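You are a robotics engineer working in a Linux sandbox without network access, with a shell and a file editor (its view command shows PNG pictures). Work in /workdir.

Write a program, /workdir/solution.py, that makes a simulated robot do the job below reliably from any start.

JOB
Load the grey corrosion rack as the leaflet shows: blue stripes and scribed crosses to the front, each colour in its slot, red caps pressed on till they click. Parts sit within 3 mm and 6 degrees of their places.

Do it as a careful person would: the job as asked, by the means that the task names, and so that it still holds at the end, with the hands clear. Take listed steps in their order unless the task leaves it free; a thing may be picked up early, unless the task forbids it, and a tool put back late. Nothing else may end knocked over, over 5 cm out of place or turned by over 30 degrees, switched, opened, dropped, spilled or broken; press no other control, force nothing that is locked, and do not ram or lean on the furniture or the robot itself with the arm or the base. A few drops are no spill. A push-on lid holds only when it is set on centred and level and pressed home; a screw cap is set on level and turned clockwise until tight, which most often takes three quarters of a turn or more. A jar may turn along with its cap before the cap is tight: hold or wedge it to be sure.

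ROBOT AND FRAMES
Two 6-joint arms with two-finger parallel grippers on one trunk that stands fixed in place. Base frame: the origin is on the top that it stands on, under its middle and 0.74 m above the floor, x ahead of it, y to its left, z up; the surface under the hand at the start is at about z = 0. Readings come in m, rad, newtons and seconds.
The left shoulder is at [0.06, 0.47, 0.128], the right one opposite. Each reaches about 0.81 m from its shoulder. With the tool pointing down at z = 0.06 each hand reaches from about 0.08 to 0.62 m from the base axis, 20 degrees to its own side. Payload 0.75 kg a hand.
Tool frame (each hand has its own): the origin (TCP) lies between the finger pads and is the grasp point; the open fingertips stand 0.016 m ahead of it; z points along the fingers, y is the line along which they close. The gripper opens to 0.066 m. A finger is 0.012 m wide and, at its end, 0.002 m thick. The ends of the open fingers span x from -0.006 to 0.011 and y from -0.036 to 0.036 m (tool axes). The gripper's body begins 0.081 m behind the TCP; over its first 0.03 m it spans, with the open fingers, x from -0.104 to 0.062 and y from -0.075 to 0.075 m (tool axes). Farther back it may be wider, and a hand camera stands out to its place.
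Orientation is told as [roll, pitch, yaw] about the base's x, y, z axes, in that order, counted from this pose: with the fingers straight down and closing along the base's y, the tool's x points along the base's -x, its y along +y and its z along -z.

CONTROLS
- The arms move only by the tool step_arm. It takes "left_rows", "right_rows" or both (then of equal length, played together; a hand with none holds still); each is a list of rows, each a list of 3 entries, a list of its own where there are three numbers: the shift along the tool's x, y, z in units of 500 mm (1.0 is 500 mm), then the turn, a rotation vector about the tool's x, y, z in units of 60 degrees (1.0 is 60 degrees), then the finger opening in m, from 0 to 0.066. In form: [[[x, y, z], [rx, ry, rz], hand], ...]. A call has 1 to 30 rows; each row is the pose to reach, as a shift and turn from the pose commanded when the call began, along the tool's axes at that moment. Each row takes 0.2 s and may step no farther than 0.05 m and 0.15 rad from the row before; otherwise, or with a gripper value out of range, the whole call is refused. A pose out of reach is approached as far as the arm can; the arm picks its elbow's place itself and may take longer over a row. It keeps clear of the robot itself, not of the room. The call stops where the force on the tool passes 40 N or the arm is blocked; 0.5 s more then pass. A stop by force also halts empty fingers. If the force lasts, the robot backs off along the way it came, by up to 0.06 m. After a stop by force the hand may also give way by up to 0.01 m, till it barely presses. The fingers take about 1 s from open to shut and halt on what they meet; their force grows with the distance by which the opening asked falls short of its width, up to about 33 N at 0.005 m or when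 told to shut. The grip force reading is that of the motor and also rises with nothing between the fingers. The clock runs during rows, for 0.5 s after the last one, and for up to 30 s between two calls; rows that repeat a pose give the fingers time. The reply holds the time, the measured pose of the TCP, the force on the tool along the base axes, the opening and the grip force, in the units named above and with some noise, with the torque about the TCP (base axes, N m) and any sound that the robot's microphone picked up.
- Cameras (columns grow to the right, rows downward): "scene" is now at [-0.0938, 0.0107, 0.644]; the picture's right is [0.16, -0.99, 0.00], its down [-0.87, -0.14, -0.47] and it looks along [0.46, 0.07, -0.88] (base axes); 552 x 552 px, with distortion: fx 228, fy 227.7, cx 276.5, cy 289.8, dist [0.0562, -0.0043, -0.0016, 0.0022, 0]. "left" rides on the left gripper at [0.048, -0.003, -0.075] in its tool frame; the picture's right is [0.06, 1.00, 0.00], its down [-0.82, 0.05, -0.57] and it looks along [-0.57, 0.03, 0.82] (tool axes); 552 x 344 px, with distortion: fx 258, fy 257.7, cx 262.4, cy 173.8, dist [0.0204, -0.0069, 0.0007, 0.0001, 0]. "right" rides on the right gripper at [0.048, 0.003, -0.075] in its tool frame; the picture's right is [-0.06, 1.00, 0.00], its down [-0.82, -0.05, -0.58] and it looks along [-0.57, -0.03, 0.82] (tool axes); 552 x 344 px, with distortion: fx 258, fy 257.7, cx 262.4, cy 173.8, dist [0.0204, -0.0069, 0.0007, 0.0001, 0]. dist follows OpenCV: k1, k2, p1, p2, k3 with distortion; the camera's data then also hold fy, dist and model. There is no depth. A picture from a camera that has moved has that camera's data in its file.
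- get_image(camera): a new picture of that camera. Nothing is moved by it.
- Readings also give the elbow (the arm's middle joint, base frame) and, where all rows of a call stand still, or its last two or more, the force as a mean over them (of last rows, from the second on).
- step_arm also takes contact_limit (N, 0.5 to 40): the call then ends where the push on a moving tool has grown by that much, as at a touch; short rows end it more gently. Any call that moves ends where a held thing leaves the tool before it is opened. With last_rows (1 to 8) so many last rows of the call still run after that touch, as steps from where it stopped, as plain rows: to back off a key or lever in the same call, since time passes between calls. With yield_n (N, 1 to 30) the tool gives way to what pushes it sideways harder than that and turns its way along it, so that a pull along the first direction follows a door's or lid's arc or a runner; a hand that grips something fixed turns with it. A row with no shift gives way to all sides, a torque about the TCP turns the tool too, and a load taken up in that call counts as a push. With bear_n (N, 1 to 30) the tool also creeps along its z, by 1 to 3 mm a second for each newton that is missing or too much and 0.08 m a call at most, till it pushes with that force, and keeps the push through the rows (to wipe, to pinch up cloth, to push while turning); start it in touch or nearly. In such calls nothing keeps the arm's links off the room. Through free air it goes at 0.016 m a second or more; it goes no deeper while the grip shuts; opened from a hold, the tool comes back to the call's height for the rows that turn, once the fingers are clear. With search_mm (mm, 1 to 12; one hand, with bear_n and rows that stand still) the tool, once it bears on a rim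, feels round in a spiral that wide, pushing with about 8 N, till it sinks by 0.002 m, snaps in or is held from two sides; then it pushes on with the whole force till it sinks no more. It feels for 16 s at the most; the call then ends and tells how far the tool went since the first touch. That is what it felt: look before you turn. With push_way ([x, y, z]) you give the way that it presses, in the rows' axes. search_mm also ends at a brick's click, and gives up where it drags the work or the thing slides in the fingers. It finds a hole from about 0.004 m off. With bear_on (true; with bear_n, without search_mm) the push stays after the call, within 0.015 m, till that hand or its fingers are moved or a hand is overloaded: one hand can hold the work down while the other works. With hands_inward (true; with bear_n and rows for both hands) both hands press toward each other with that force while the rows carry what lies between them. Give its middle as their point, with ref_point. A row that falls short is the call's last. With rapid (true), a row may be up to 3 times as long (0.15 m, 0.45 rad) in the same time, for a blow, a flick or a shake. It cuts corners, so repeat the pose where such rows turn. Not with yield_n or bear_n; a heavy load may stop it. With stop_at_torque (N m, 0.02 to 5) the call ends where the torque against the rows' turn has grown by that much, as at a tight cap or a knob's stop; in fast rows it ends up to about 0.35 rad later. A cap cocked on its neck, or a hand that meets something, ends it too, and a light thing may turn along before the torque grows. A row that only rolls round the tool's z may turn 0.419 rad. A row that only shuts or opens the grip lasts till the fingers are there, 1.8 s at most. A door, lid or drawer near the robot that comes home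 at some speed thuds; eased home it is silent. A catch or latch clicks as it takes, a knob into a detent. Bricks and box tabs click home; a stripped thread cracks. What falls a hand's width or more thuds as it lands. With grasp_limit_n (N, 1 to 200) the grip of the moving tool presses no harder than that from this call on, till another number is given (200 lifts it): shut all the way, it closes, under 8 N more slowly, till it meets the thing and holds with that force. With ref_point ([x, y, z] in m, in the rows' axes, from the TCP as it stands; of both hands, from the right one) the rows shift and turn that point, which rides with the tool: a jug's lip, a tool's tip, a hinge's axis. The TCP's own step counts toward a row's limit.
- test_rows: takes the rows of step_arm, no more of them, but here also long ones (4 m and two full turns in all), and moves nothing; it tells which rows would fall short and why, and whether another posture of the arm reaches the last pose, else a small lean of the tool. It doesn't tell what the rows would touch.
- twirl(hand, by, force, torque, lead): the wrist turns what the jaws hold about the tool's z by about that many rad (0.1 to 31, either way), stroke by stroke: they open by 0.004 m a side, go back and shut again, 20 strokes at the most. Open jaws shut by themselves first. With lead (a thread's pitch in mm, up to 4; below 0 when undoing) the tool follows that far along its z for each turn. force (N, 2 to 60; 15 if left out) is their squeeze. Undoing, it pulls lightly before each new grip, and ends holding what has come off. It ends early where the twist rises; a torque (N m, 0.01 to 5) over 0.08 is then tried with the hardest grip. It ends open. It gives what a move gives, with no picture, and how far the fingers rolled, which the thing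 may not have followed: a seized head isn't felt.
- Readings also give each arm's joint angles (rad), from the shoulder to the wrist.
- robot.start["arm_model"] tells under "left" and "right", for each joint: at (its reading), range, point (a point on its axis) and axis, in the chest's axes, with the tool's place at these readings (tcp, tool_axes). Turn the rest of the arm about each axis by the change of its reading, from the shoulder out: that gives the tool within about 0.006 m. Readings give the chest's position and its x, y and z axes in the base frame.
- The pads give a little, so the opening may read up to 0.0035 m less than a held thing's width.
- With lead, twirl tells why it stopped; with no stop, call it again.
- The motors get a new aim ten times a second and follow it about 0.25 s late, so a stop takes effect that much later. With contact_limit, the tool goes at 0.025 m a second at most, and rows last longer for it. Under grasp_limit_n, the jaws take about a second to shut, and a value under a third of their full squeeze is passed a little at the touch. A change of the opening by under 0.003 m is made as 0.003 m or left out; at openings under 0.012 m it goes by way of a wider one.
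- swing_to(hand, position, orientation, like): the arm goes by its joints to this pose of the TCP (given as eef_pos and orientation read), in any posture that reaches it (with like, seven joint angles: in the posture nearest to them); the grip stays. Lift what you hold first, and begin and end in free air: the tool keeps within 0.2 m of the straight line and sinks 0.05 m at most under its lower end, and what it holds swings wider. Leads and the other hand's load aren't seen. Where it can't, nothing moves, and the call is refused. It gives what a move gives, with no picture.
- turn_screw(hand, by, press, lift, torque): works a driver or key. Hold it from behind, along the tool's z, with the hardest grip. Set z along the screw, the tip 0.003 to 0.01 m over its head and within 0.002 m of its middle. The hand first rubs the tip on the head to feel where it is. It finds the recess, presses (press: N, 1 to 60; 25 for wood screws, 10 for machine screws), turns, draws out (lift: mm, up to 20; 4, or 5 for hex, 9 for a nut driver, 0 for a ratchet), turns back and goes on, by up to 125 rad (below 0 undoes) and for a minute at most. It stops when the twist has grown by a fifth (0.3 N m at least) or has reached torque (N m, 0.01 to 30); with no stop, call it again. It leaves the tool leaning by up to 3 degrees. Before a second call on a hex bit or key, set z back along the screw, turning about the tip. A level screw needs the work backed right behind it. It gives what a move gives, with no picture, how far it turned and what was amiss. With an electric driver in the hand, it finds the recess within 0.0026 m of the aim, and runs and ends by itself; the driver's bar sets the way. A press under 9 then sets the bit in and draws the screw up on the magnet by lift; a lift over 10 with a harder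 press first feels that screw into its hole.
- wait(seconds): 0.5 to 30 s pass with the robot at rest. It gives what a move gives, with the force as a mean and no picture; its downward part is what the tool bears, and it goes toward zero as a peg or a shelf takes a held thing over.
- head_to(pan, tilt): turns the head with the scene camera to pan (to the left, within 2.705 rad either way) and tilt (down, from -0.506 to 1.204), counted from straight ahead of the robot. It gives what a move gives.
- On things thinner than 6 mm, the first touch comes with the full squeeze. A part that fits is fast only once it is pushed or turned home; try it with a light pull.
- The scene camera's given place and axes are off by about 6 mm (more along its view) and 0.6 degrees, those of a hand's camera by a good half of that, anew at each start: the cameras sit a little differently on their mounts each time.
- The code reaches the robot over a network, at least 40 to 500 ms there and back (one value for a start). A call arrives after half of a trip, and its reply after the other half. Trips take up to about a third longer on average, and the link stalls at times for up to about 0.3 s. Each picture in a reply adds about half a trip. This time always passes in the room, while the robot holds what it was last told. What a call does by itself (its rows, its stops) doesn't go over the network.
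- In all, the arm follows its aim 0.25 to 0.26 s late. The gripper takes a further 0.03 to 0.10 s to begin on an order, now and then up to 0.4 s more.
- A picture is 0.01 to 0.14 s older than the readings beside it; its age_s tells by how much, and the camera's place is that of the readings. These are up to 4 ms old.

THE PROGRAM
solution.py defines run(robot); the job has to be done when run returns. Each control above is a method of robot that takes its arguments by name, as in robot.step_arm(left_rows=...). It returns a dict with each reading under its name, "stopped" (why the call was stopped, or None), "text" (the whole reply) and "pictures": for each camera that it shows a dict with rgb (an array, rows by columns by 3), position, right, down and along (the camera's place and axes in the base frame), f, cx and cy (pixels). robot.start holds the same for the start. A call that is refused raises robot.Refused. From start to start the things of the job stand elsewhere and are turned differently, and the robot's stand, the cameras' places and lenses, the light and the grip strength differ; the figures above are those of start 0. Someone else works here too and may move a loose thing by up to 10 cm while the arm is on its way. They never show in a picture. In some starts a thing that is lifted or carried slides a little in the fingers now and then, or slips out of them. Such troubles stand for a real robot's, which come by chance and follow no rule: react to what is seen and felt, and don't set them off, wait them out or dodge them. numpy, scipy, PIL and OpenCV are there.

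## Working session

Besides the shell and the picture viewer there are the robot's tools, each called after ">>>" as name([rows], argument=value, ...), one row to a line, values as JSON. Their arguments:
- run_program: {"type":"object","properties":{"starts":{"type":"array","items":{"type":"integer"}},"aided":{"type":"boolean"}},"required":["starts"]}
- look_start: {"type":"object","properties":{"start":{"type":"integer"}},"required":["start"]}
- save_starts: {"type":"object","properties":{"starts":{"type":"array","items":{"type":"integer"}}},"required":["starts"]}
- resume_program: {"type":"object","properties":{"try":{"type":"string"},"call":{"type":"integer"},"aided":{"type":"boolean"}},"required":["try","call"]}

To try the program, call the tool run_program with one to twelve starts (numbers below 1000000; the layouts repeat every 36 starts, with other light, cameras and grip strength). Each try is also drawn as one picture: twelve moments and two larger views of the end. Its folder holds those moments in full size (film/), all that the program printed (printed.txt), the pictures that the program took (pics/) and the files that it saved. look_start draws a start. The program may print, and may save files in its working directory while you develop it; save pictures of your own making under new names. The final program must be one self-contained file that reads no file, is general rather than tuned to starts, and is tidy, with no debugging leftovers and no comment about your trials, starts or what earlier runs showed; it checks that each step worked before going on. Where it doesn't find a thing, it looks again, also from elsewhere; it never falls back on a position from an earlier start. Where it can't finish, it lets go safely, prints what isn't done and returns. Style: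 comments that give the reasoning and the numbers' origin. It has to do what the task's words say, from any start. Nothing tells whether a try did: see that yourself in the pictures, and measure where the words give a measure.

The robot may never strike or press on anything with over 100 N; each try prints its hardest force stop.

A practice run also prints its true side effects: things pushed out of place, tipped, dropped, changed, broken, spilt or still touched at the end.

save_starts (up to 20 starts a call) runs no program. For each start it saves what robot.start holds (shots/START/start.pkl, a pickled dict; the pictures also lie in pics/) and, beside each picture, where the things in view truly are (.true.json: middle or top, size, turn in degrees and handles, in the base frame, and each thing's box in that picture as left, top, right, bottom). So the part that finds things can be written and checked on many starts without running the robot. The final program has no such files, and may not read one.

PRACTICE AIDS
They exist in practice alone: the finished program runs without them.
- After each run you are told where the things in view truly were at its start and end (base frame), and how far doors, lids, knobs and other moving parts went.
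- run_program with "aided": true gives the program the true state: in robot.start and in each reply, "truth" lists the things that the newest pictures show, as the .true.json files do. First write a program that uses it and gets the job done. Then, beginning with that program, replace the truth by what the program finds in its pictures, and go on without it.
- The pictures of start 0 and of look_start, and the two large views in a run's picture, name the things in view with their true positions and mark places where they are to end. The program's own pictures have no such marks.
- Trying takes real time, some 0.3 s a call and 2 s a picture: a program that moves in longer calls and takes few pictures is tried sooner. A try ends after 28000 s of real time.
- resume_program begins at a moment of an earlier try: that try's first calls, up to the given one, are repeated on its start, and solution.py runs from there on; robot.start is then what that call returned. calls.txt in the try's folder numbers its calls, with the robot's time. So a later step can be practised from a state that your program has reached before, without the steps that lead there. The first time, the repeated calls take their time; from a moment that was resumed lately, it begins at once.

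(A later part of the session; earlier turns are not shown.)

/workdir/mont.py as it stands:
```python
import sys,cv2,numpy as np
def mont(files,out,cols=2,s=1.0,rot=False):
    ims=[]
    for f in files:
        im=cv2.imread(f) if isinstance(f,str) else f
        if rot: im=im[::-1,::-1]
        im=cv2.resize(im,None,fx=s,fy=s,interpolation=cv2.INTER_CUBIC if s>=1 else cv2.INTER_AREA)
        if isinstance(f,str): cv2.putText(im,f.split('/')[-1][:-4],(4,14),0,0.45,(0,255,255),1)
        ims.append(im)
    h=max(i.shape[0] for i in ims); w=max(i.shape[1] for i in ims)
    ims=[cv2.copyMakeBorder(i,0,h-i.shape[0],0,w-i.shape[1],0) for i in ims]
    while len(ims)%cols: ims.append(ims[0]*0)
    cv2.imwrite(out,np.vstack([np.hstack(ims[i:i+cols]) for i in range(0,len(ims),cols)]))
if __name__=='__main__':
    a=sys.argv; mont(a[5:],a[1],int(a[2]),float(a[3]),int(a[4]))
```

```bash
cd /workdir && sed -n 2350,2770p solution.py
```

```text
# ----------------------------------------------------------------------------------------------

def feet(thing):
    """The points of a held thing that have to meet their place, in the tool frame."""
    half = {BAR: PEG_Y, PANEL: 25}.get(thing.kind, 0) * MM
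    return apply(thing.local, [(0, half, 0), (0, -half, 0)])


def overturned(thing):
    return thing.kind is BAR and (abs(thing.T[2, 0]) > 0.5 or thing.T[2, 2] < 0)


def clasped(thing, tool, gap):
    """Does the thing touch the fingers' inner faces at this opening, without sticking in them?"""
    faces = np.array([(x, side * inner, z) for side in (1, -1) for z in range(-20, 17, 2)
                      for low, high, inner in [[np.interp(z, FINGER[::-1, 0], c) for c in FINGER[::-1, 1:4].T]]
                      for x in np.linspace(low, high, 6)]) * MM
    faces[:, 1] += np.repeat((1, -1), len(faces) // 2) * (gap + 0.7 * MM) / 2
    least = thing.shape.distance(apply(inv(thing.T) @ tool, faces)).reshape(2, -1).min(1)
    return abs(least.mean()) < 1.3 * MM


class Fitter(Bench):
    """Takes one part and puts it into one seat."""

    # ---- taking ------------------------------------------------------------------------------

    def take_hold(self, plan):
        arm, thing, grasp, station = plan.arm, plan.thing, plan.grasp, plan.pick
        tool = lambda: thing.T @ station.place.local @ inv(grasp.local)
        back, planned = at(z=-APPROACH), tool()
        arm.fingers(grasp.opening)
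        self.make_room(arm, station.q)
        self.travel(arm, arm.solve(tool() @ back, station.q))
        view = self.view(arm)
        self.update(view)
        if not self.look_again(view, thing):
            self.lose(thing)
            raise Trouble(f"the {thing} is not where it was")
        if exceeds(difference(planned, tool()), 6, 15):
            raise Trouble(f"the {thing} lies otherwise than it seemed")
        arm.line(tool() @ at(z=-0.03), step=0.02, rest=False)
        # A panel that lies flat is only 2 mm high, so the fingertips have to feel for the top.
        if not arm.settle(shifted(tool(), UP * 4 * MM * grasp.grip.flat), [(0, 0, 0.008)], 1.0 * MM, 1.8 * MM):
            arm.line(arm.T @ back)
            self.lose(thing)
            raise Trouble(f"the fingers met something on their way to the {thing}")
        if grasp.grip.flat:
            arm.pinch(grasp.grip.force)
        else:
            arm.fingers(0.0, grasp_limit_n=grasp.grip.force)
        if not arm.grips(grasp.grip.width * MM):
            found = arm.gap
            arm.fingers(grasp.opening)
            arm.line(arm.T @ back)
            self.lose(thing)
            raise Trouble(f"the fingers closed to {found / MM:.0f} mm on the {thing}")
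        # The pads centre the thing between them and turn it flat against them.
        local = inv(arm.T) @ thing.T @ station.place.local
        off = difference(STANDING, local @ inv(grasp.local)) * (1, 0, 1, 0, 1, 0)
        thing.put(arm.T @ nudged(STANDING, off) @ grasp.local, arm)
        arm.held, arm.grasp, arm.load = thing, grasp, MASS.get(thing.kind, 0.0)
        arm.tied, arm.stops = STANDING, 0

    def pick(self, plan):
        arm, thing, depth = plan.arm, plan.thing, plan.pick.place.depth
        self.take_hold(plan)
        arm.line(shifted(arm.T, way_out(thing.T, depth) * (depth + SLIDE[thing.kind])), step=0.008, rest=False)

    def look_again(self, view, thing):
        """Measure a thing just before it is taken."""
        if thing.kind is PANEL and thing.seat:
            # The panel is seen edge on from here, so what holds it tells more.
            held = self.confirm([view], self.stand if thing.carrier is self.stand else self.rack, 12 * MM)
            return self.in_seat([view], thing) > FOUND - 0.2 * bool(held)
        if thing.kind is CAP and not thing.seat:
            recognise(view, thing, self.things, view.project(thing.middle)[0], 10 * MM)
        if not self.confirm([view], thing, 10 * MM):
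            return False
        fit([view], [thing], self.things, at(*thing.middle), spread((3, 3, 0.7), (0.3, 0.3, 5)), (2, 1.5))
        return True

    def show(self, arm):
        """A panel that lay on its cross may have been taken by the wrong end, which its back does
        not tell. So its front is held up to the other hand's camera."""
        thing, other, side = arm.held, self.other(arm), SIDE[arm.hand]
        self.park(other)
        room, centred = self.room(arm), at(*-thing.shape.middle) @ inv(thing.local)
        found = [q for yaw, spin in product((40, 70, 100), range(0, 360, 45)) for q in arm.solutions(
            at(0.36, 0.1 * side, 0.25, side * yaw * DEG) @ pose(rot_x(spin * DEG)) @ centred) if room.free(arm, q)]
        self.travel(arm, min(found, key=strain, default=arm.q))
        self.face(other, apply(thing.T, thing.shape.corners), (0.22, 0.28), 25, [heading(thing.T[:3, 0])])
        views, held = self.views([other]), thing.T
        if self.confirm(views, thing, 15 * MM):
            seen = thing.T
            orient(views, thing, self.things)
            thing.T = held @ inv(seen) @ thing.T
        if not np.allclose(thing.T, held):
            raise Trouble(f"the {thing} was taken by the wrong end")

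    def in_seat(self, views, thing):
        """Measure how a seated thing stands, within the play that its seat leaves it. A rod or tube
        may lean by 2 degrees, and a streak of glare on it can pass for its outline. So its fit also
        starts from other leans, which count if they beat the share's own scatter of about 0.05."""
        play = spread(1.0, (0.7, 2, 0.7)) if thing.kind is PANEL else spread(0.4, (1, 1, 0.01))
        before, pivot = thing.T, thing.T @ at(z=thing.seat.home.depth / 2)
        results = [(fit(views, [thing], self.things, pivot, play)[0], thing.T)]
        for way in range(0, 360, 60) if thing.kind.turned else ():
            thing.T = pivot @ pose(rot_of(rot_z(way * DEG)[:, 0] * 2 * DEG)) @ inv(pivot) @ before
            share = fit(views, [thing], self.things, pivot, 2 * play, (2, 1.5, 1.5), before)[0]
            results.append((share - 0.05, thing.T))
        share, thing.T = max(results, key=lambda result: result[0])
        return share

    # ---- putting -----------------------------------------------------------------------------

    def tie(self, views, base):
        """Correct the cameras on this thing, or on what carries it; returns the first one's change."""
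        own = views[0].T
        while base and base.carrier:
            base = base.carrier
        if base:
            if not (self.confirm(views, base, 0) or self.confirm(views, base, 0.03)):
                self.lose(base)
                raise Trouble(f"the {base} is not where it was")
            for view in views:
                self.align(view, base, spread(0.7, 0.15))
        return views[0].T @ inv(own)

    def stereo(self, arm, seat):
        """Pictures from the working hand and the watching one."""
        views = self.views([arm, self.other(arm)])
        return views, self.tie(views, seat.carrier)

    def measure_held(self, arm, seat, way=(), caution=0.07):
        """Find the seat and the held thing anew. The thing may have slid or swung between the pads,
        or been pushed back by one of these steps, but that has to fit better by `caution`.
        Returns whether it has."""
        views, correction = self.stereo(arm, seat)
        carrier = seat.carrier
        if carrier and carrier.kind in (ROD, TUBE) and self.in_seat(views, carrier) < FOUND - 0.2:
            if max(showing(view, carrier, self.things) for view in views) == 1:
                self.verify(carrier, views)
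        thing, frame = arm.held, correction @ arm.T
        expected, pads = frame @ inv(arm.tied) @ thing.local, frame @ at(PAD_MIDDLE_X, 0, 8 * MM)
        # The hand's own camera sees much of the thing in front of the fingers.
        views[0].free = np.ones_like(views[0].free)
        views[0].limbs += [Thing(FINGERS[side], frame @ at(y=side * (arm.gap / 2 + 1.5 * MM))) for side in FINGERS]

        def weigh(T):
            thing.T, far = T, exceeds(difference(expected, T), 6, 8)
            share = fit(views, [thing], self.things, frame, spread((3, 0.6, 3), (0.7, 4, 0.7)),
                        expected=T if far else expected)[0]
            moved = exceeds(difference(expected, thing.T), 4, 5)
            return share - caution * moved - 0.3 * (not clasped(thing, frame, arm.gap)), moved, thing.T

        down, results = frame[2, 1] * frame[:3, 1] - UP, [(FOUND - 0.1, False, expected), weigh(expected)]
        steps = [*np.outer(np.arange(0, SLIDE[thing.kind], 15 * MM), down), *way]
        for swings in ([0], [-25, 25], [-50, 50, -75, 75]):
            for swing, step in product(swings, steps):
                thing.T = pads @ pose(rot_y(swing * DEG)) @ inv(pads) @ shifted(expected, step)
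                results += map(weigh, sweep(views, thing, self.things, pads))
            score, moved, thing.T = max(results, key=lambda result: result[0])
            if score > FOUND:
                break

        arm.tied = inv(arm.T) @ frame
        return moved

    def slot_entry(self, arm, T):
        """A slot is only 2 mm longer than a panel. So the panel is canted and dips one corner in,
        well inside the slot's end, then slides till that corner bears on the end; levelled from
        there, the other corner cannot miss. T: the panel's pose with its foot in the slot's mouth.
        Returns the tool's poses on this way, if there is room for them."""
        room, local, ways = Room(self.obstacles()), arm.held.local, []
        for end in (1, -1):
            corner = at(y=end * 25 * MM)
            poses = [T @ at(0, -end * inward * MM, height * MM) @ corner @ pose(rot_x(-end * 6 * DEG))
                     @ inv(corner) @ inv(local) for inward, height in ((3, 5.5), (3, -3), (-2.5, -5.5))]
            found = [q for tool in poses[1:] for q in arm.solutions(tool, 0.05) if np.abs(q - arm.q).max() < 0.7]
            if len(found) == 2 and strain(found[1]) < np.inf:
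                spare = min(room.spare(arm, q, arm.gap, 5 * MM) for q in found)
                ways += [(strain(found[1]) - spare / (2 * MM), poses)] * bool(spare > 0)
        return min(ways, key=lambda way: way[0], default=(0, []))[1]

    def insert(self, arm, seat, place):
        """Lower the held thing into the seat. Whether it went in shows in how far it sank."""
        thing, depth = arm.held, place.depth

        def goal(height, aside=(0, 0, 0)):
            T = seat.pose(place.local)
            return shifted(T, way_out(T, depth) * height + aside) @ inv(thing.local)

        def height():
            T = seat.pose(place.local)
            return max((apply(arm.T, feet(thing)) - T[:3, 3]) @ way_out(T, depth))

        planned, on_pegs = goal(0), thing.kind is BAR and depth
        tolerance = {FUNNEL: 1.2, CAP: 0.5}.get(thing.kind, 0.7) * MM if depth else 2 * MM
        # Aiming 9 mm into the mouth presses with about 10 N if the thing sits on the rim instead.
        probe = max(depth - 9 * MM, -2 * MM)
        entered = depth - 3.8 * MM if depth else 3 * MM
        back = way_out(seat.pose(place.local), depth)
        pushed = [back * step for step in np.arange(depth, 10 * MM, -18 * MM)]
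        asides = [(0, 0), (0, 0), (0, 1), (0, -1), (1, 0), (-1, 0)]
        for attempt, aside in enumerate(np.c_[asides, np.zeros(len(asides))] * 1.3 * MM):
            self.measure_held(arm, seat, caution=0.02 if attempt % 2 else 0.07)
            if exceeds(difference(planned, goal(0)), 8, 7):
                raise Trouble(f"the {thing} has slid in the fingers")
            middle, gap = feet(thing).mean(0), arm.gap
            entry = thing.kind is PANEL and depth and self.slot_entry(arm, goal(depth, aside) @ thing.local)
            above, *dips = entry or [goal(depth + 5.5 * MM, aside)]
            if arm.settle(above, feet(thing), tolerance, 2.5 * MM):
                for T in dips + [goal(probe, aside)]:
                    arm.line(T, 3 * MM, middle)
            if on_pegs:
                # One end may have gone down alone while the bar swung between the pads.
                self.measure_held(arm, seat)
            if height() < entered and abs(arm.gap - gap) < 1.5 * MM:
                if probe > 0:
                    arm.line(goal(0, aside), 5 * MM, middle)
                # A thing that binds when it is well in slides home as it is let go. One that sat
                # on the rim may have been pushed up between the pads instead of going in.
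                if on_pegs or height() < max(3 * MM, 0.25 * depth, depth - 14 * MM) and (
                        not self.measure_held(arm, seat, pushed)
                        or not exceeds(difference(seat.pose(place.local), thing.T), 3.5, 10)):
                    return
            if on_pegs:
                self.unpeg(arm, goal(depth + 10 * MM))
            else:
                arm.line(shifted(arm.T, back * (depth + 10 * MM - min(height(), depth))), 5 * MM)
        seat.poor_views.append(apply(self.other(arm).T, CAMERA))
        raise Trouble(f"the {thing} does not go into its seat")

    def unpeg(self, arm, level):
        """Lift a bar off its pegs and level it meanwhile. A tilted bar binds on its peg and would
        lift the rack, so one that does not follow is to be let go. With a free bar the hand trails
        by up to 9 mm too, but the force reads under 7 N."""
        for T in (nudged(arm.T, difference(arm.T, level) / 2), level):
            arm.line(T, 4 * MM)
            if arm.T[2, 3] < T[2, 3] - 6.5 * MM and arm.reply[f"{arm.hand}_ft_force"][2] < -9:
                arm.stops = CAUGHT
                raise Trouble("the bar binds on a peg")

    def let_go(self, arm, seat, place):
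        thing = arm.held
        arm.relax()
        arm.fingers(arm.grasp.opening)
        arm.held, arm.load = None, 0.0
        if place.depth:
            thing.put(seat.pose(place.local if seat in self.sources else None), seat.carrier, seat)
        else:
            thing.put(seat.pose(place.local), seat.carrier)
        thing.doubt = 0.5 * MM if place.depth else 3 * MM
        if overturned(thing):
            # It stands on an edge. Drawn back level, the upper finger tips it over the right way.
            self.drop(thing)
            arm.line(shifted(arm.T, -20 * MM * unit(arm.T[:3, 2] * (1, 1, 0))), 5 * MM, rest=False)
        arm.line(arm.T @ at(z=-APPROACH), rest=False)

    def watch(self, arm, points, busy, ways, used=()):
        """The other hand looks on from the side, which the working hand's camera cannot do."""
        other = self.other(arm)
        other.watching = self.face(other, points, (0.25, 0.31), 35, ways, busy, stay=1.5, used=used)
        if not other.watching:
            self.park(other)

    def carry_out(self, plan):
        arm, thing, seat, place = plan.arm, plan.thing, plan.seat, plan.put.place
        T = seat.pose(place.local)
        # To be seen: the seat's mouth, and the lower half of the part as it hovers above that.
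        mouth = shifted(T, way_out(T, place.depth) * place.depth)
        width, above = thing.shape.corners[:, 1].max(), SLIDE[thing.kind]
        heights = 0.008, above, above + thing.shape.middle[2]
        sights = apply(mouth, list(product((-0.01, 0.01), (-width, width), heights)))
        busy = [q for station in (plan.pick, plan.put) if station for q in ladder(arm, station.q)[::-3]]
        across = heading(arm.true_pose(plan.put.q)[:3, 1])
        ways = [heading(T[:3, 0])] if plan.grasp.grip is GRIPS[PANEL][0] else [across, across + np.pi]
        face_down = bool(plan.pick) and thing.kind is PANEL and thing.T[2, 0] > 0.7
        if not face_down:
            self.watch(arm, sights, busy + [plan.put.q], ways, seat.poor_views)
        if plan.pick:
            self.pick(plan)
        if face_down:
            self.show(arm)
        if place.depth:
            thing.haunts[seat] = place.local if seat in self.sources else seat.home.local
        T = seat.pose(place.local)
        hover = shifted(T, way_out(T, place.depth) * (place.depth + above)) @ inv(thing.local)
        self.travel(arm, arm.solve(hover, plan.put.q))
        if not self.other(arm).watching:
            self.watch(arm, sights, [plan.put.q], ways, seat.poor_views)
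        arm.clicked = False
        self.insert(arm, seat, place)
        released = thing.T
        self.let_go(arm, seat, place)
        released, thing.clicked = inv(thing.T) @ released, arm.clicked
        if place.depth:
            self.verify(thing, self.stereo(arm, seat)[0], released)

    def straighten(self, plan):
        """Set a leaning funnel upright where it is. Lifted, it could take its tube along."""
        arm, thing, seat = plan.arm, plan.thing, plan.seat
        self.take_hold(plan)
        place = min(turns(thing.kind, seat.pose(STANDING), plan.put.place),
                    key=lambda place: np.linalg.norm(difference(thing.T, seat.pose(place.local))))
        arm.line(seat.pose(place.local) @ inv(thing.local), 3 * MM)
        self.let_go(arm, seat, place)
        self.verify(thing, self.stereo(arm, seat)[0])

    def sits(self, views, thing, guesses):
        """Measure a thing in its seat, starting from each of these poses relative to its home.
        Returns the share of edges found, and whether it is askew."""
        home, results = thing.T, []
        turn = {BAR: (1, 0.5, 1), PANEL: (3, 4, 2)}.get(thing.kind, (4, 4, 0.01))
        for guess in guesses:
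            thing.T = start = home @ guess
            share = fit(views, [thing], self.things, start @ at(z=thing.seat.home.depth), spread(2.5, turn))[0]
            if thing.kind in VIVID and max(coverage(view, thing, self.things) for view in views) < 0.25:
                share = 0.0
            T, thing.T = thing.T, home
            results.append((share - 0.08 * thing.off_home(T), thing.off_home(T)))
        return max(results)

    def verify(self, thing, views, released=STANDING):
        """See that a thing is home in its seat. In doubt, look again from other sides, and make
        out from all these pictures how it lies."""
        closer, seen = self.close_views(thing), []
        while views[0]:
            share, askew = self.sits(views, thing, [STANDING, released])
            if thing.kind is PANEL:
                askew |= np.nansum([crossed(view, thing, self.things) for view in views]) < 0
            if share > FOUND + 0.05 and not askew:
                return
            views = [next(closer, None)]
            if views[0]:
                self.tie(views, thing.carrier)
                seen += views
        if seen and max(showing(view, thing, self.things) for view in seen) > 0.7:
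            seat, thing.last_seen = thing.seat, thing.middle
            thing.haunts[seat] = thing.local
            if self.make_out(seen, thing, thing.middle) < FOUND - 0.1:
                thing.put(NOWHERE)
                self.drop(thing)
            if thing.seat is not seat or thing.askew:
                raise Trouble(f"the {thing} is not home in its seat")

    # ---- pressing a cap home -----------------------------------------------------------------

    def press(self, cap):
        """Push on the cap with the shut fingertips till it clicks. The hand slants along its own
        arm's plane, since the wrist gives way sideways far more than in that plane."""
        top = lambda: apply(cap.T, (0, 0, 21 * MM))
        options = []
        for arm, tilt in product(self.arms, range(0, 60, 5)):
            R = tool_pose(top(), heading(top() - shoulder(arm.hand)), tilt * DEG)[:3, :3]
            tip = np.array([PAD_MIDDLE_X + min(tilt, 5) * MM, 0, FINGERTIP_Z])
            options += [(strain(q) + (tilt / 20) ** 2, arm, R, tip, q)
                        for q in arm.solutions(pose(R, top() + UP * 0.022 - R @ tip))]
        if not options:
            raise Trouble("no hand reaches the cap")
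        _, arm, R, tip, q = min(options, key=lambda option: option[0])
        sights = top() + np.array(list(product((-0.012, 0.012), (-0.012, 0.012), (-0.02, 0))))
        self.watch(arm, sights, ladder(arm, q)[::-3] + [q], heading(R[:, 1]) + np.array([0, np.pi]))
        self.travel(arm, q)
        self.in_seat(self.stereo(arm, cap.seat)[0], cap.carrier)
        arm.fingers(0.0, grasp_limit_n=200)
        arm.settle(pose(R, top() + UP * 4 * MM - R @ tip), [tip], 1.0 * MM, 2.5 * MM)
        arm.line(pose(R, top() - UP * 2 * MM - R @ tip), 3 * MM, tip)
        # The springs of the joints give the force: their aims lead by torque over stiffness.
        touch, spot, arm.clicked = arm.q, apply(arm.T, tip), False
        J = jacobian(arm.hand, touch)
        J[:3] += np.cross(J[3:].T, R @ tip).T
        rest, drift, last = touch - arm.lag(touch)[0], np.zeros(6), arm.aim
        for force in (10, 16, 22, 26, 29, 32):
            aim = rest + J[:3].T @ (-force * UP) / STIFFNESS - drift
            try:
                arm.send(list(np.linspace(last, aim, 4)[1:]))
            finally:
                cap.clicked = arm.clicked       # the click counts even if the push ends in a stop
            if cap.clicked:
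                break
            astray = np.r_[(apply(arm.T, tip) - spot) * (1, 1, 0), vector_of(arm.T[:3, :3] @ R.T)]
            drift += np.linalg.lstsq(J, astray, rcond=None)[0]
            last = aim
        arm.send(list(np.linspace(arm.aim, rest, 4)[1:]))
        arm.line(shifted(arm.T, UP * 0.022), rest=False)
        cap.clicked = arm.clicked
        if not cap.clicked:
            raise Trouble("the cap did not click")

    # ---- shoving a part to where it can be taken ---------------------------------------------

    def shove(self, thing, arm, q, step):
        """Lower the shut fingertips beside the thing and sweep them along this step."""
        start = arm.true_pose(q)
        thing.shoved.append(step)
        self.park(self.other(arm))
        arm.fingers(0.0, grasp_limit_n=200)
        self.travel(arm, arm.solve(start @ at(z=-APPROACH), q))
        arm.line(start @ at(z=-0.02), step=0.02, rest=False)
        arm.settle(start, [(0, 0, FINGERTIP_Z)], 1.5 * MM, 1.5 * MM)
        if lies_flat(thing):
            arm.wipe(step)      # it is too low to be pushed, so the fingertips drag it
        else:
            arm.line(shifted(start, step), 4 * MM)
        arm.line(shifted(arm.T, -6 * MM * unit(step)) @ at(z=-APPROACH), rest=False)
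        thing.T, thing.doubt = shifted(thing.T, step - SHOVE_GAP * unit(step)), 1.5 * SCENE_DOUBT


# ----------------------------------------------------------------------------------------------
# The job
# ----------------------------------------------------------------------------------------------

# The leaflet's steps 7 and 8, from the left as the robot sees it.
ROWS = {"rear": ("yellow", "green", "black", "red"), "front": ("black", "red", "yellow", "green")}
ATTEMPTS = 20           # moves and recoveries for one seat before it is given up


class Job(Fitter):
    """Decides what is to be done next, and recovers from mishaps."""
```

```bash
cd /workdir && sed -n 2769,3039p solution.py
```

```text
class Job(Fitter):
    """Decides what is to be done next, and recovers from mishaps."""

    def __init__(self, robot):
        super().__init__(robot)
        self.seats, self.attempts = {}, Counter()

    def carries(self, thing):
        return any(other.carrier is thing for other in self.things)

    def done(self, seat):
        thing = self.occupant(seat)
        return (bool(thing) and thing.colour == seat.colour and not thing.askew
                and (thing.clicked or thing.kind is not CAP))

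    def steps(self):
        """The leaflet's steps with their seats, as far as these are there yet. A step begins at the
        seat farthest from the parts, so that the nearer ones can serve as relays."""
        def kept(carrier, name, make):
            return self.seats.setdefault((carrier, name), make)

        def far_first(seats, supply):
            return sorted(seats, key=lambda seat: -np.linalg.norm(seat.pose()[:2, 3] - supply.middle[:2]))

        def on(seats, make):
            return [kept(thing, "top", make(thing)) for thing in map(self.occupant, seats) if thing]

        rack = self.rack
        rods = far_first(kept(rack, "rods", [socket(ROD, rack, xy, RACK_TOP, 48.7) for xy in ROD_SEATS]), self.tray)
        tubes = far_first(kept(rack, "tubes", [socket(TUBE, rack, xy, RACK_TOP, 50.8) for xy in TUBE_SEATS]), self.tray)
        bars = kept(rack, "bars", [socket(BAR, rack, (x, 0), RACK_TOP, 51.8) for x in (REAR_BAR_X, FRONT_BAR_X)])
        steps = {"rods": rods, "caps": on(rods, cap_seat), "tubes": tubes,
                 "funnels": on(tubes, funnel_seat), "bars": bars}
        for (row, colours), bar in zip(ROWS.items(), map(self.occupant, bars)):
            slots = kept(bar, row, [slot(bar, *place) for place in zip(SLOT_Y, colours)]) if bar else []
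            steps[f"panels of the {row} row"] = far_first(slots, self.stand)
        return steps

    def all_seats(self):
        return [seat for step in self.steps().values() for seat in step]

    # ---- deciding ----------------------------------------------------------------------------

    def spots(self, thing):
        """Free places on the rack and the table where the thing can rest, the nearest first."""
        kind, room = thing.kind, Room([t for t in self.obstacles() if t is not thing], -1.0)
        # A rod stands too unsteadily, and a panel is hard to take up again once it lies flat.
        rests = [] if kind is PANEL and thing.seat else kind.rests[kind is ROD:]
        found, clear = [], 0.014
        if overturned(thing):
            # Stood on an edge, a bar falls onto its base or top if it leans by under 54 degrees,
            # and else onto a side. The hand clears the table at up to 57 degrees.
            rolls = (123, -123) if thing.T[2, 2] < -0.7 else [-40 * np.sign(thing.T[2, 0])]
            rests, clear = [rolled(roll) for roll in rolls], 0.03
        for x, y in product(np.arange(0.16, 0.55, 0.04), np.arange(-0.4, 0.41, 0.04)):
            carrier, level = support(self.things, np.array([x, y, 0]))
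            for rest, yaw in product(rests, range(0, 360, 45)):
                if yaw == 0 or not kind.turned or rest[2, 2] < 0.9:
                    T = at(x, y, level, yaw * DEG) @ at(*-apply(rest, kind.shape.middle)[:2]) @ rest
                    if room.gap(apply(T, kind.skin) + UP * 0.02 * bool(carrier), clear + MM) > clear and (
                            not carrier or support(self.things, T[:3, 3] + (T[:3, 3] - (x, y, 0)))[0] is carrier):
                        to_rack, to_thing = (np.hypot(*(t.middle[:2] - (x, y))) for t in (self.rack, thing))
                        seat = Seat(kind, carrier, inv(carrier.T) @ T if carrier else T, 0)
                        found.append((to_rack + 0.3 * to_thing + 0.1 * (rest[2, 2] < 0.9), seat))
        # Mixing the order a little gives a wide choice of places and turns among the first ones.
        costs = [cost for cost, _ in found] + np.random.default_rng(len(thing.failures)).uniform(0, 0.25, len(found))
        return [found[k][1] for k in np.argsort(costs)[:200]]

    def relays(self, thing, later=(), loose=True):
        """Places where the thing can wait for another grasp or the other hand."""
        yield from (seat for seat in (*later, *self.sources) if seat.kind is thing.kind and not self.occupant(seat))
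        yield from self.spots(thing) if loose else []

    def choose(self, seat, earlier, later):
        """The next move towards filling the seat."""
        free = [t for t in self.all(seat.kind) if t.seat not in earlier and not self.carries(t)]
        if seat.kind in (CAP, FUNNEL):
            # Pulled off again, a cap or a funnel takes its rod or tube along.
            free, later = [t for t in free if t.seat not in later], []
        free = [t for t in free if t.colour in (seat.colour, "panel")]
        free = [t for t in free if t.seat is seat] or [t for t in free if not t.astray] or free
        for thing in [self.rack] + [self.stand] * (seat.kind in (BAR, PANEL)) + free:
            if thing.doubt > 2 * MM and not isinstance(thing.carrier, Arm) and not self.inspect(thing):
                self.lose(thing)
                raise Trouble(f"the {thing} is not where it was")
        free = [t for t in free if t.colour == seat.colour]
        held = [arm.held for arm in self.arms if arm.held]
        options = [Moves(self.arms, thing, self.obstacles()) for thing in held or free if thing in free]
        best, limit = None, HARDEST
        for moves in options:
            undoing = DETOUR * (moves.thing.seat in later and self.done(moves.thing.seat))
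            plan = moves.plan(seat, limit - undoing)
            if plan:
                best, limit = plan, plan.cost + undoing
        limit = limit if best else 2 * HARDEST
        for moves in options if limit > EASY else ():
            patience = 30       # how many more places are tried once one has been found to work
            for relay in self.relays(moves.thing, later, limit > AWKWARD) if moves.can_take() else ():
                first = moves.plan(relay, limit - DETOUR)
                second = first and moves.plan(seat, limit - DETOUR - first.cost, relay)
                if second:
                    best, limit = first, first.cost + second.cost + DETOUR
                patience -= bool(best)
                if limit < EASY + DETOUR and best.seat is not seat or not patience:
                    break
        if held:
            return best or self.plan_aside(held[0], later)
        return best or self.plan_clearing(free)

    def plan_aside(self, thing, later=(), away_from=None):
        """A move that gets the thing out of the hand, or out of the way of another; or None."""
        moves, relays = Moves(self.arms, thing, self.obstacles()), list(self.relays(thing, later))
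        if away_from:
            relays = [relay for relay in relays if relay.carrier is not self.rack
                      and np.linalg.norm(relay.pose()[:2, 3] - away_from.middle[:2]) > 0.11]
        plans = (moves.plan(relay, limit) for limit in (EASY, AWKWARD, HARDEST) for relay in relays)
        return next(filter(None, plans), None) if moves.can_take() else None

    def plan_clearing(self, things):
        """A move that takes away a part which keeps the hands from one of these things; or None."""
        loose = [t for t in self.things if t.kind in GRIPS and (not t.seat or t.seat in self.sources)]
        for thing in things:
            for other in sorted(loose, key=lambda t: np.linalg.norm(t.middle - thing.middle)):
                if other is not thing and np.linalg.norm(other.middle - thing.middle) < other.shape.radius + 0.12:
                    rest = [t for t in self.obstacles() if t is not other]
                    plan = Moves(self.arms, thing, rest).can_take() and self.plan_aside(other, away_from=thing)
                    if plan:
                        return plan
        return None

    # ---- doing -------------------------------------------------------------------------------

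    def advance(self, seat, earlier, later):
        thing = self.occupant(seat)
        if thing and thing.kind is CAP and not thing.askew:
            return self.press(thing)
        if thing and thing.colour != seat.colour and not any(arm.held for arm in self.arms):
            plan = self.plan_aside(thing)
        else:
            plan = self.choose(seat, earlier, later)
        if not plan:
            full = [arm for arm in self.arms if arm.held]
            return self.set_down(full[0]) if full else self.loosen(seat)
        leaning = thing is plan.thing and plan.seat is seat and thing.kind is FUNNEL and thing.T[2, 2] > 0.9
        try:
            self.straighten(plan) if leaning else self.carry_out(plan)
        except Trouble:
            plan.thing.failures.append((plan.arm, plan.grasp.local, plan.seat))
            raise

    def loosen(self, seat):
        """No hand can bring any part to this seat, so right a loose one or push it to a better place."""
        loose = [t for t in self.all(seat.kind) if t.colour == seat.colour and not t.seat and not t.astray]
        for thing in loose:
            plan = overturned(thing) and self.plan_aside(thing)
            if plan:
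                return self.carry_out(plan)
            # Short shoves come first, and those in a direction that has not been tried yet.
            repeats = lambda step: sum(angle(step, earlier) < 0.3 for earlier in thing.shoved)
            options = [(cost + 30 * np.linalg.norm(step) + 2 * repeats(step), arm, q, step)
                       for cost, arm, q, step in shoves(self.arms, thing, self.obstacles())]
            if options:
                return self.shove(thing, *min(options, key=lambda option: option[0])[1:])
        # It may have been made out wrongly.
        for thing in self.all(seat.kind):
            if thing.colour == seat.colour and (thing in loose or thing.askew):
                self.drop(thing)
        raise Trouble(f"no hand can bring a {seat.kind.name} to its seat")

    def recover(self):
        """After a mishap: take stock of the hands, and find whatever has gone astray."""
        stopped = self.anchor_arms()
        for arm in self.arms:
            if arm.held:
                arm.fingers(arm.grasp.opening if arm.stops >= CAUGHT else 0.0)
                if arm.stops >= CAUGHT or arm.gap < arm.grasp.grip.width * MM / 4:
                    self.drop(arm.held)
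                    arm.held, arm.load = None, 0.0
        if self.lost or stopped:
            self.relocate()

    def review(self):
        """Look over the rack from both sides, in case something was knocked after it went in."""
        corners = apply(self.rack.T, np.array(list(product((-0.08, 0.08), (-0.12, 0.12), [0.09]))))
        self.park()
        for arm in self.arms:
            self.face(arm, corners, (0.3, 0.36), 45, [yaw_of(self.rack.T) - 0.5 * SIDE[arm.hand]])
        views = self.views(self.arms)
        self.tie(views, self.rack)
        # A part that carries others is hidden by them, but is in its place if they are.
        for thing in map(self.occupant, filter(self.done, self.all_seats())):
            if not self.carries(thing):
                self.verify(thing, views)

    def load(self):
        """Work at the first seat that is not done yet, till none is left and a last look agrees."""
        mishap = False
        while True:
            seats = self.all_seats()
            pending = [seat for seat in seats if not self.done(seat) and self.attempts[seat] < ATTEMPTS]
            seat = pending[0] if pending else None
            self.attempts[seat] += 1
            if self.attempts[seat] > ATTEMPTS:
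                raise Trouble("the last look over the rack did not succeed")
            try:
                if mishap or self.lost:
                    self.recover()
                    mishap = False
                elif seat:
                    k = seats.index(seat)
                    self.advance(seat, seats[:k], [s for s in seats[k + 1:] if s.kind is seat.kind])
                else:
                    return self.review()
            except Trouble as trouble:
                print(f"Trying again, as {trouble}.")
                mishap = True

    def begin(self):
        """Survey the bench; if that fails, once more with the head held otherwise."""
        for tilt in (1.0, 1.1, 0.9):
            try:
                return self.survey(tilt)
            except Trouble as trouble:
                print(f"Looking again, as {trouble}.")
        raise Trouble("the bench could not be surveyed")

    def set_down(self, arm):
        """Lower the held thing onto the nearest free spot of the table: just as it hangs, or else
        with the fingers straight down."""
        thing, room, here = arm.held, self.room(arm), arm.T[:3, 3]
        steps = sorted(product(np.arange(-0.3, 0.31, 0.05), repeat=2), key=np.linalg.norm)
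        for tool, (x, y) in product((arm.T, tool_pose(here, heading(here - shoulder(arm.hand)))), steps):
            lowest = min(apply(tool @ thing.local, thing.shape.corners)[:, 2].min(), here[2] - 0.02)
            T = shifted(tool, (x, y, 1 * MM - lowest))
            for q in arm.solutions(shifted(T, UP * (SLIDE[thing.kind] + 5 * MM))):
                if on_table(T[:3, 3]) and room.free(arm, q) and route(arm, q, room):
                    self.travel(arm, q)
                    arm.line(T, 5 * MM)
                    return self.let_go(arm, Seat(thing.kind, None, thing.T, 0), Place(thing.T, 0.0))
        raise Trouble(f"there is no free spot for the {thing}")

    def leave(self):
        """Put down whatever is still held, and take the hands away."""
        for arm in self.arms:
            for attempt in range(3):
                try:
                    self.anchor_arms()
                    if arm.held:
                        plan = attempt == 0 and self.plan_aside(arm.held)
                        self.carry_out(plan) if plan else self.set_down(arm)
                    self.park(arm)
                    break
                except Trouble as trouble:
                    print(f"While leaving, {trouble}.")

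    def report(self):
        if not self.things or not self.sources:
            return print("Not done: the whole job.")
        undone = [name for name, seats in self.steps().items() if len(seats) < 2 or not all(map(self.done, seats))]
        print("Not done: " + ", ".join(undone) + "." if undone else "The rack is loaded.")


def run(robot):
    job = Job(robot)
    try:
        job.begin()
        job.load()
    except Trouble as trouble:
        print(f"Giving up, as {trouble}.")
    job.leave()
    job.report()
```

```bash
cd /workdir && ls runs/055_start1031 runs/055_start1031/film; ls runs/055_start1031/pics | wc -l; wc -l runs/055_start1031/calls.txt; head -5 runs/055_start1031/calls.txt; cat dev.py; cat rp.py
```

```text
runs/055_start1031:
calls.txt
film
film.png
pics
printed.txt
solution.py

runs/055_start1031/film:
00_0s.png
01_35s.png
02_86s.png
03_126s.png
04_177s.png
05_246s.png
06_393s.png
07_551s.png
08_685s.png
09_830s.png
10_1044s.png
11_1157s.png
288
627 runs/055_start1031/calls.txt
1 0.8 s swing_to
2 1.5 s swing_to
3 4.8 s step_arm
4 9.3 s step_arm
5 10.4 s head_to
"""Development harness: call log, trace, overlays, checkpoints, replay."""
import sys,os,pickle,time,traceback,glob,io
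os.environ.setdefault('OMP_NUM_THREADS','1'); os.environ.setdefault('OPENBLAS_NUM_THREADS','1')
import numpy as np, cv2
cv2.setNumThreads(1)
np.set_printoptions(precision=1,suppress=True,linewidth=190)
def load_core(path):
    import types
    m=types.ModuleType('core'); sys.modules['core']=m; exec(compile(open(path).read(),path,'exec'),m.__dict__); return m
def pack(r):
    r=dict(r); r['pictures']={k:{**p,'rgb':cv2.imencode('.png',p['rgb'],[cv2.IMWRITE_PNG_COMPRESSION,1])[1]} for k,p in (r.get('pictures') or {}).items()}; return r
def unpack(r):
    r=dict(r); r['pictures']={k:{**p,'rgb':cv2.imdecode(p['rgb'],1)} for k,p in r['pictures'].items()}; return r
def read_log(d):
    f=open(d+'/log.pkl','rb'); L=[]
    while 1:
        try: L.append(pickle.load(f))
        except Exception: return L
class Logged:
    def __init__(s,robot):
        s.r=robot; s.start=robot.start; s.Refused=robot.Refused; s.f=open('log.pkl','wb'); s.n=0; s.clock=0; s.real={}
        pickle.dump(('start',{},pack(robot.start)),s.f)
    def __getattr__(s,name):
        def call(**k):
            t=time.time(); s.n+=1
            try: r=getattr(s.r,name)(**k)
            except s.Refused as e: pickle.dump((name,k,str(e)),s.f); s.f.flush(); T('REFUSED',name,str(e)[:200]); raise
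            a=s.real.setdefault(name,[0,0,0]); a[0]+=1; a[1]+=time.time()-t; a[2]+=r.get('clock',s.clock)-s.clock; s.clock=r.get('clock',s.clock)
            pickle.dump((name,k,pack(r)),s.f); s.f.flush()
            if r.get('stopped') or r.get('heard'): T('  !!',name,r.get('stopped'),r.get('heard'))
            return r
        return call
class End(BaseException): pass
class Replay:
    class Refused(Exception): pass
    def __init__(s,d,n=0): s.L=read_log(d); s.n=n; s.start=unpack(s.L[0][2]); s.clock=0; s.real={}
    def __getattr__(s,name):
        def call(**k):
            if name=='wait' and (s.n+1>=len(s.L) or s.L[s.n+1][0]!='wait'):
                return unpack([e[2] for e in s.L[:s.n+1] if isinstance(e[2],dict) and 'left_eef_pos' in e[2]][-1])
            s.n+=1
            if s.n>=len(s.L) or s.L[s.n][0]!=name or s.L[s.n][1].get('camera')!=k.get('camera'): raise End(f'{s.n} wanted {name} {k.get("camera")}')
            r=s.L[s.n][2]
            if isinstance(r,str): raise s.Refused(r)
            s.clock=r.get('clock',s.clock); return unpack(r)
        return call
G={'out':sys.stdout,'robot':None,'views':[],'ov':'ov'}
def T(*a):
    r=G['robot']; print(f'{r.n if r else 0:4d} {r.clock if r else 0:4.0f}',*a,file=G['out'],flush=True)
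def kinds(C): return {k.name+str(i):k for i,k in enumerate([C.RACK,C.TRAY,C.STAND,C.LEAFLET,C.BAR,C.ROD,C.CAP,C.TUBE,C.FUNNEL,C.PANEL,C.MOUNTS])}
def save(C,obj,path,robot):
    ids={id(k):n for n,k in kinds(C).items()}; ids.update({id(k.shape):'s'+n for n,k in kinds(C).items()}); ids[id(robot)]='robot'
    class P(pickle.Pickler):
        def persistent_id(s,o): return ids.get(id(o))
    with open(path,'wb') as f: P(f).dump(obj)
def load(C,path,robot=None):
    K=kinds(C); K.update({'s'+n:k.shape for n,k in list(K.items())}); K['robot']=robot
    class U(pickle.Unpickler):
        def persistent_load(s,i): return K[i]
    r=U(open(path,'rb')).load()
    for t in (r[0] if isinstance(r,tuple) else r).things: vars(t).setdefault('haunts',{t.seat:t.local} if t.seat else {})
    return r
def draw(v,things,s=2,rot=None,only=None):
    im=cv2.resize(v.rgb[...,::-1].clip(0,255).astype(np.uint8),None,fx=s,fy=s,interpolation=cv2.INTER_CUBIC)
    for t in (only or things):
        for u in np.round((v.edges_of(t,things)[1]+.5)*s-.5).astype(int): im[u[1]:u[1]+1+(s>2),u[0]:u[0]+1+(s>2)]=(255,0,255) if im[min(u[1],len(im)-1),min(u[0],im.shape[1]-1)].min()>120 else (0,255,0)
    return np.ascontiguousarray(im[::-1,::-1]) if (v.height<400 if rot is None else rot) else im
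def mmdeg(x): return np.r_[x[:3]*1e3,x[3:]*57.3]
def instrument(C,robot,ck=True,fits=True):
    G['robot']=robot; os.makedirs(G['ov'],exist_ok=True)
    fit0=C.fit
    def fit(views,group,others,frame,*a,**k):
        T0=group[0].T; r=fit0(views,group,others,frame,*a,**k)
        if fits and not G.get('quiet'): T(f'      fit {group[0]} {len(views)}v {r[0]:.2f}',mmdeg(C.difference(frame,group[0].T@C.inv(T0)@frame)))
        return r
    C.fit=fit
    def wrap(cls,name,pre=None,post=None):
        if not hasattr(cls,name): return
        f=getattr(cls,name)
        def g(*a,**k):
            if pre: pre(*a,**k)
            t=time.process_time()
            try: r=f(*a,**k)
            except Exception as e:
                if post: post(e,time.process_time()-t,*a,**k)
                raise
            if post: post(r,time.process_time()-t,*a,**k)
            return r
        setattr(cls,name,g)
    def q0(*a,**k): G['quiet']=G.get('quiet',0)+1
    def q1(r,t,v,th,*a,**k): G['quiet']-=1; T(f'      recognise {th} {r:.2f}',th.T[:3,3]*1e3,th.T[:3,2])
    wrap(C,'recognise',q0,q1)
    def flush(job,tag):
        for n,v in G['views']:
            im=draw(v,job.things); cv2.putText(im,f'{n} {tag}',(4,22),0,.8,(0,255,255),2); cv2.imwrite(f'{G["ov"]}/{n:04d}.jpg',im,[1,88])
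        G['views'].clear()
    G['flush']=flush
    def seen(r,t,job,*a,**k):
        if not isinstance(r,Exception): G['views'].append((robot.n,r))
    wrap(C.Bench,'picture',None,seen)
    def chk0(job,*a): chk(job,*a)
    def quiet(name):
        def post(r,t,job,*a,**k):
            T(f'   {name}',*[x for x in a if isinstance(x,C.Thing)],'->',f'{r:.2f}' if isinstance(r,float) else r,f'cpu {t:.1f}'); flush(job,name)
        return post
    def si(r,t,job,v,th,*a): T(f'   sits {th} {r[0]:.2f} askew {r[1]}',*(['cross',[round(float(C.crossed(x,th,job.things)),2) for x in v]] if th.kind is C.PANEL else []))
    wrap(C.Job,'sits',None,si)
    for n in ('look_again','measure_held','verify','inspect','find_rack','relocate','review','track_down','try_guesses','look_round','shove'): wrap(C.Job,n,None,quiet(n))
    def mo(r,t,job,v,th,*a): G['quiet']=0; T(f'   make_out {th} {r:.2f}',th.middle*1e3,th.T[:3,2].round(2).tolist(),'seat' if th.seat else '','askew' if th.askew else '',f'cpu {t:.1f}')
    wrap(C.Job,'make_out',q0,mo)
    wrap(C.Job,'advance',chk0); wrap(C.Job,'recover',lambda j:(chk0(j),T('RECOVER')))
    def adj(r,t,job,*a):
        T('   adjust rms',np.sqrt((r**2).mean(1)),'rack',job.rack.T[:2,3]*1e3,f'{C.yaw_of(job.rack.T)*57.3:.1f} cpu {t:.1f}')
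        for arm in job.arms: T('      ',arm.errors*1e3)
    wrap(C.Bench,'adjust',None,adj)
    def trav(job,arm,*a,**k):
        if job.floor and len(G['views'])and G['views'][-1][1].height<400:
            keep=[x for x in G['views'] if x[1].height>400]; G['views'][:]=[x for x in G['views'] if x[1].height<400]; flush(job,'cal'); G['views'][:]=keep
    wrap(C.Bench,'travel',trav)
    wrap(C.Bench,'make_room',lambda j,arm,*a:G.__setitem__('mr',robot.n),lambda r,t,j,arm,*a:robot.n!=G['mr'] and T('   MADE ROOM for',arm.hand))
    def chk(job,*a,**k):
        if ck:
            for arm in job.arms: arm.reply={k:v for k,v in arm.reply.items() if k!='pictures'}
            save(C,(job,a),f'ck{robot.n:04d}.pkl',robot)
    def co(job,p): T('MOVE',describe(C,p))
    wrap(C.Job,'carry_out',co); wrap(C.Job,'press',lambda j,c:T('PRESS'),quiet('press'))
    wrap(C.Job,'choose',None,lambda r,t,*a:T(f'   choose cpu {t:.1f}',r if isinstance(r,Exception) else ''))
    wrap(C.Job,'survey',None,lambda r,t,job,*a:(chk(job),flush(job,'survey'),T(f'survey cpu {t:.1f}',mmdeg(job.scene_error))))
    def ln(r,t,arm,X,step=0,point=(0,0,0),**k): T('        line',(C.apply(arm.T,point)-C.apply(X,point))*1e3,f'{np.linalg.norm(C.difference(arm.T,X)[3:])*1e3:.0f}mrad gap {arm.gap*1e3:.1f}','' if k.get('rest',1) else '~')
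    wrap(C.Arm,'line',None,ln)
    wrap(C.Arm,'fingers',None,lambda r,t,arm,o,**k:T(f'        fingers {o*1e3:.0f} -> {arm.gap*1e3:.1f}'))
def describe(C,p):
    g=p.grasp.local; e=p.put.place.local
    return f'{p.arm.hand} {p.thing} {(p.thing.T[:3,3]*1e3).round()} -> {(p.seat.pose()[:3,3]*1e3).round()} cost {p.cost:.1f} (g{p.grasp.cost:.1f} pick {p.pick.cost if p.pick else 0:.1f} put {p.put.cost:.1f}) slant {np.degrees(np.arccos(np.clip(-g[2,2],-1,1))):.0f} cam {"low" if g[0,2]<0 else "high"} open {p.grasp.opening*1e3:.0f} depth {p.put.place.depth*1e3:.0f} q {p.pick.q if p.pick else 0} {p.put.q}'
def main(robot,script):
    import shutil; shutil.copy('/workdir/core.py','core_used.py')
    C=load_core('core_used.py'); r=Logged(robot); G['out']=open('trace.txt','w'); instrument(C,r); t=time.time()
    out=sys.stdout
    said=[]
    def pr(*a,**k): T('PRINT',*a); said.append(' '.join(map(str,a)))
    C.print=pr
    try: script(C,r)
    except Exception: T(traceback.format_exc()); print(traceback.format_exc()[-200:])
    import collections; print('; '.join(f'{s[:70]} x{n}' for s,n in list(collections.Counter(said).items())[:10]))
    T(f'done real {time.time()-t:.0f} cpu {time.process_time():.0f}',{k:np.round(v).tolist() for k,v in r.real.items()})
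def start_no(): return int(os.getcwd().split('start')[-1])
def resume(C,robot,path,base):
    open('base.txt','w').write(str(base))
    j,a=load(C,path,robot); fresh=C.Job(robot)
    for k,v in vars(fresh).items(): vars(j).setdefault(k,v)
    for arm,f in zip(j.arms,fresh.arms):
        for k,v in vars(f).items(): vars(arm).setdefault(k,v)
    for t in j.things:
        for k,v in vars(C.Thing(t.kind,t.local)).items(): vars(t).setdefault(k,v)
        t.failures=[]
    for k in [k for k in j.seats if k[1] in C.ROWS and not any(j.occupant(s) for s in j.seats[k])]: del j.seats[k]
    j.attempts.clear()
    if j.lost: j.recover()
    j.begin=lambda:None; C.Job.__getstate__=lambda s:{k:v for k,v in vars(s).items() if k!='begin'}
    J=C.Job
    class Once:
        def __call__(s,robot): C.Job=J; return j
    C.Job=Once(); C.run(robot)
"""Replay helpers: job,args,robot = start(run, call) replays from the last checkpoint at or before call till that call; pairs(run) gives the state at stereo pictures."""
from dev import *
from mont import mont
C=load_core('/workdir/core.py')
def state(run,call,until='stereo'):
    """job state on entering the stereo() whose second picture is `call` (replayed with the run's own code), with fresh views"""
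    d=f'runs/{run}'; O=load_core(d+'/core_used.py')
    ck=max(int(f[-8:-4]) for f in glob.glob(d+'/ck*.pkl') if int(f[-8:-4])<call-1)
    r=Replay(d,ck); j,a=load(O,f'{d}/ck{ck:04d}.pkl',r); st=O.Job.stereo; O.print=lambda *a:None
    class Stop(BaseException): pass
    def stereo(s,*a):
        if r.n>=call-2: raise Stop(a)
        return st(s,*a)
    O.Job.stereo=stereo
    try: j.advance(*a)
    except Stop as e:
        b=io.BytesIO(); save(O,(j,e.args[0]),'/tmp/st.pkl',r); sys.modules['core']=C; j,a=load(C,'/tmp/st.pkl',r); return j,a,r
def zoom(v,things,p,half=45,s=5,only=None,lab=''):
    im=draw(v,things,s,rot=False,only=only); u=(v.project(p)[0]*s).astype(int); h=half*s
    im=cv2.copyMakeBorder(im,h,h,h,h,0); u=u.clip(0,(v.width*s,v.height*s)); im=im[u[1]:u[1]+2*h,u[0]:u[0]+2*h][::-1,::-1].copy()
    cv2.putText(im,lab,(4,20),0,.7,(0,255,255),2); return im
def at_view(run,ck,call):
    """job from checkpoint ck with the arms as read at picture `call`, and that view"""
    ck=max(int(f[-8:-4]) for f in glob.glob(f'runs/{run}/ck*.pkl') if int(f[-8:-4])<=ck)
    r=Replay(f'runs/{run}',call-1); j,a=load(C,f'runs/{run}/ck{ck:04d}.pkl',r); sys.modules['core']=C
    rep=[e[2] for e in r.L[:call] if isinstance(e[2],dict) and 'left_eef_pos' in e[2]][-1]
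    for arm in j.arms: arm.read(rep); vars(arm).setdefault('mount',None)
    cam=r.L[call][1]['camera']; return j,j.view(next((a for a in j.arms if a.hand==cam),None))
```

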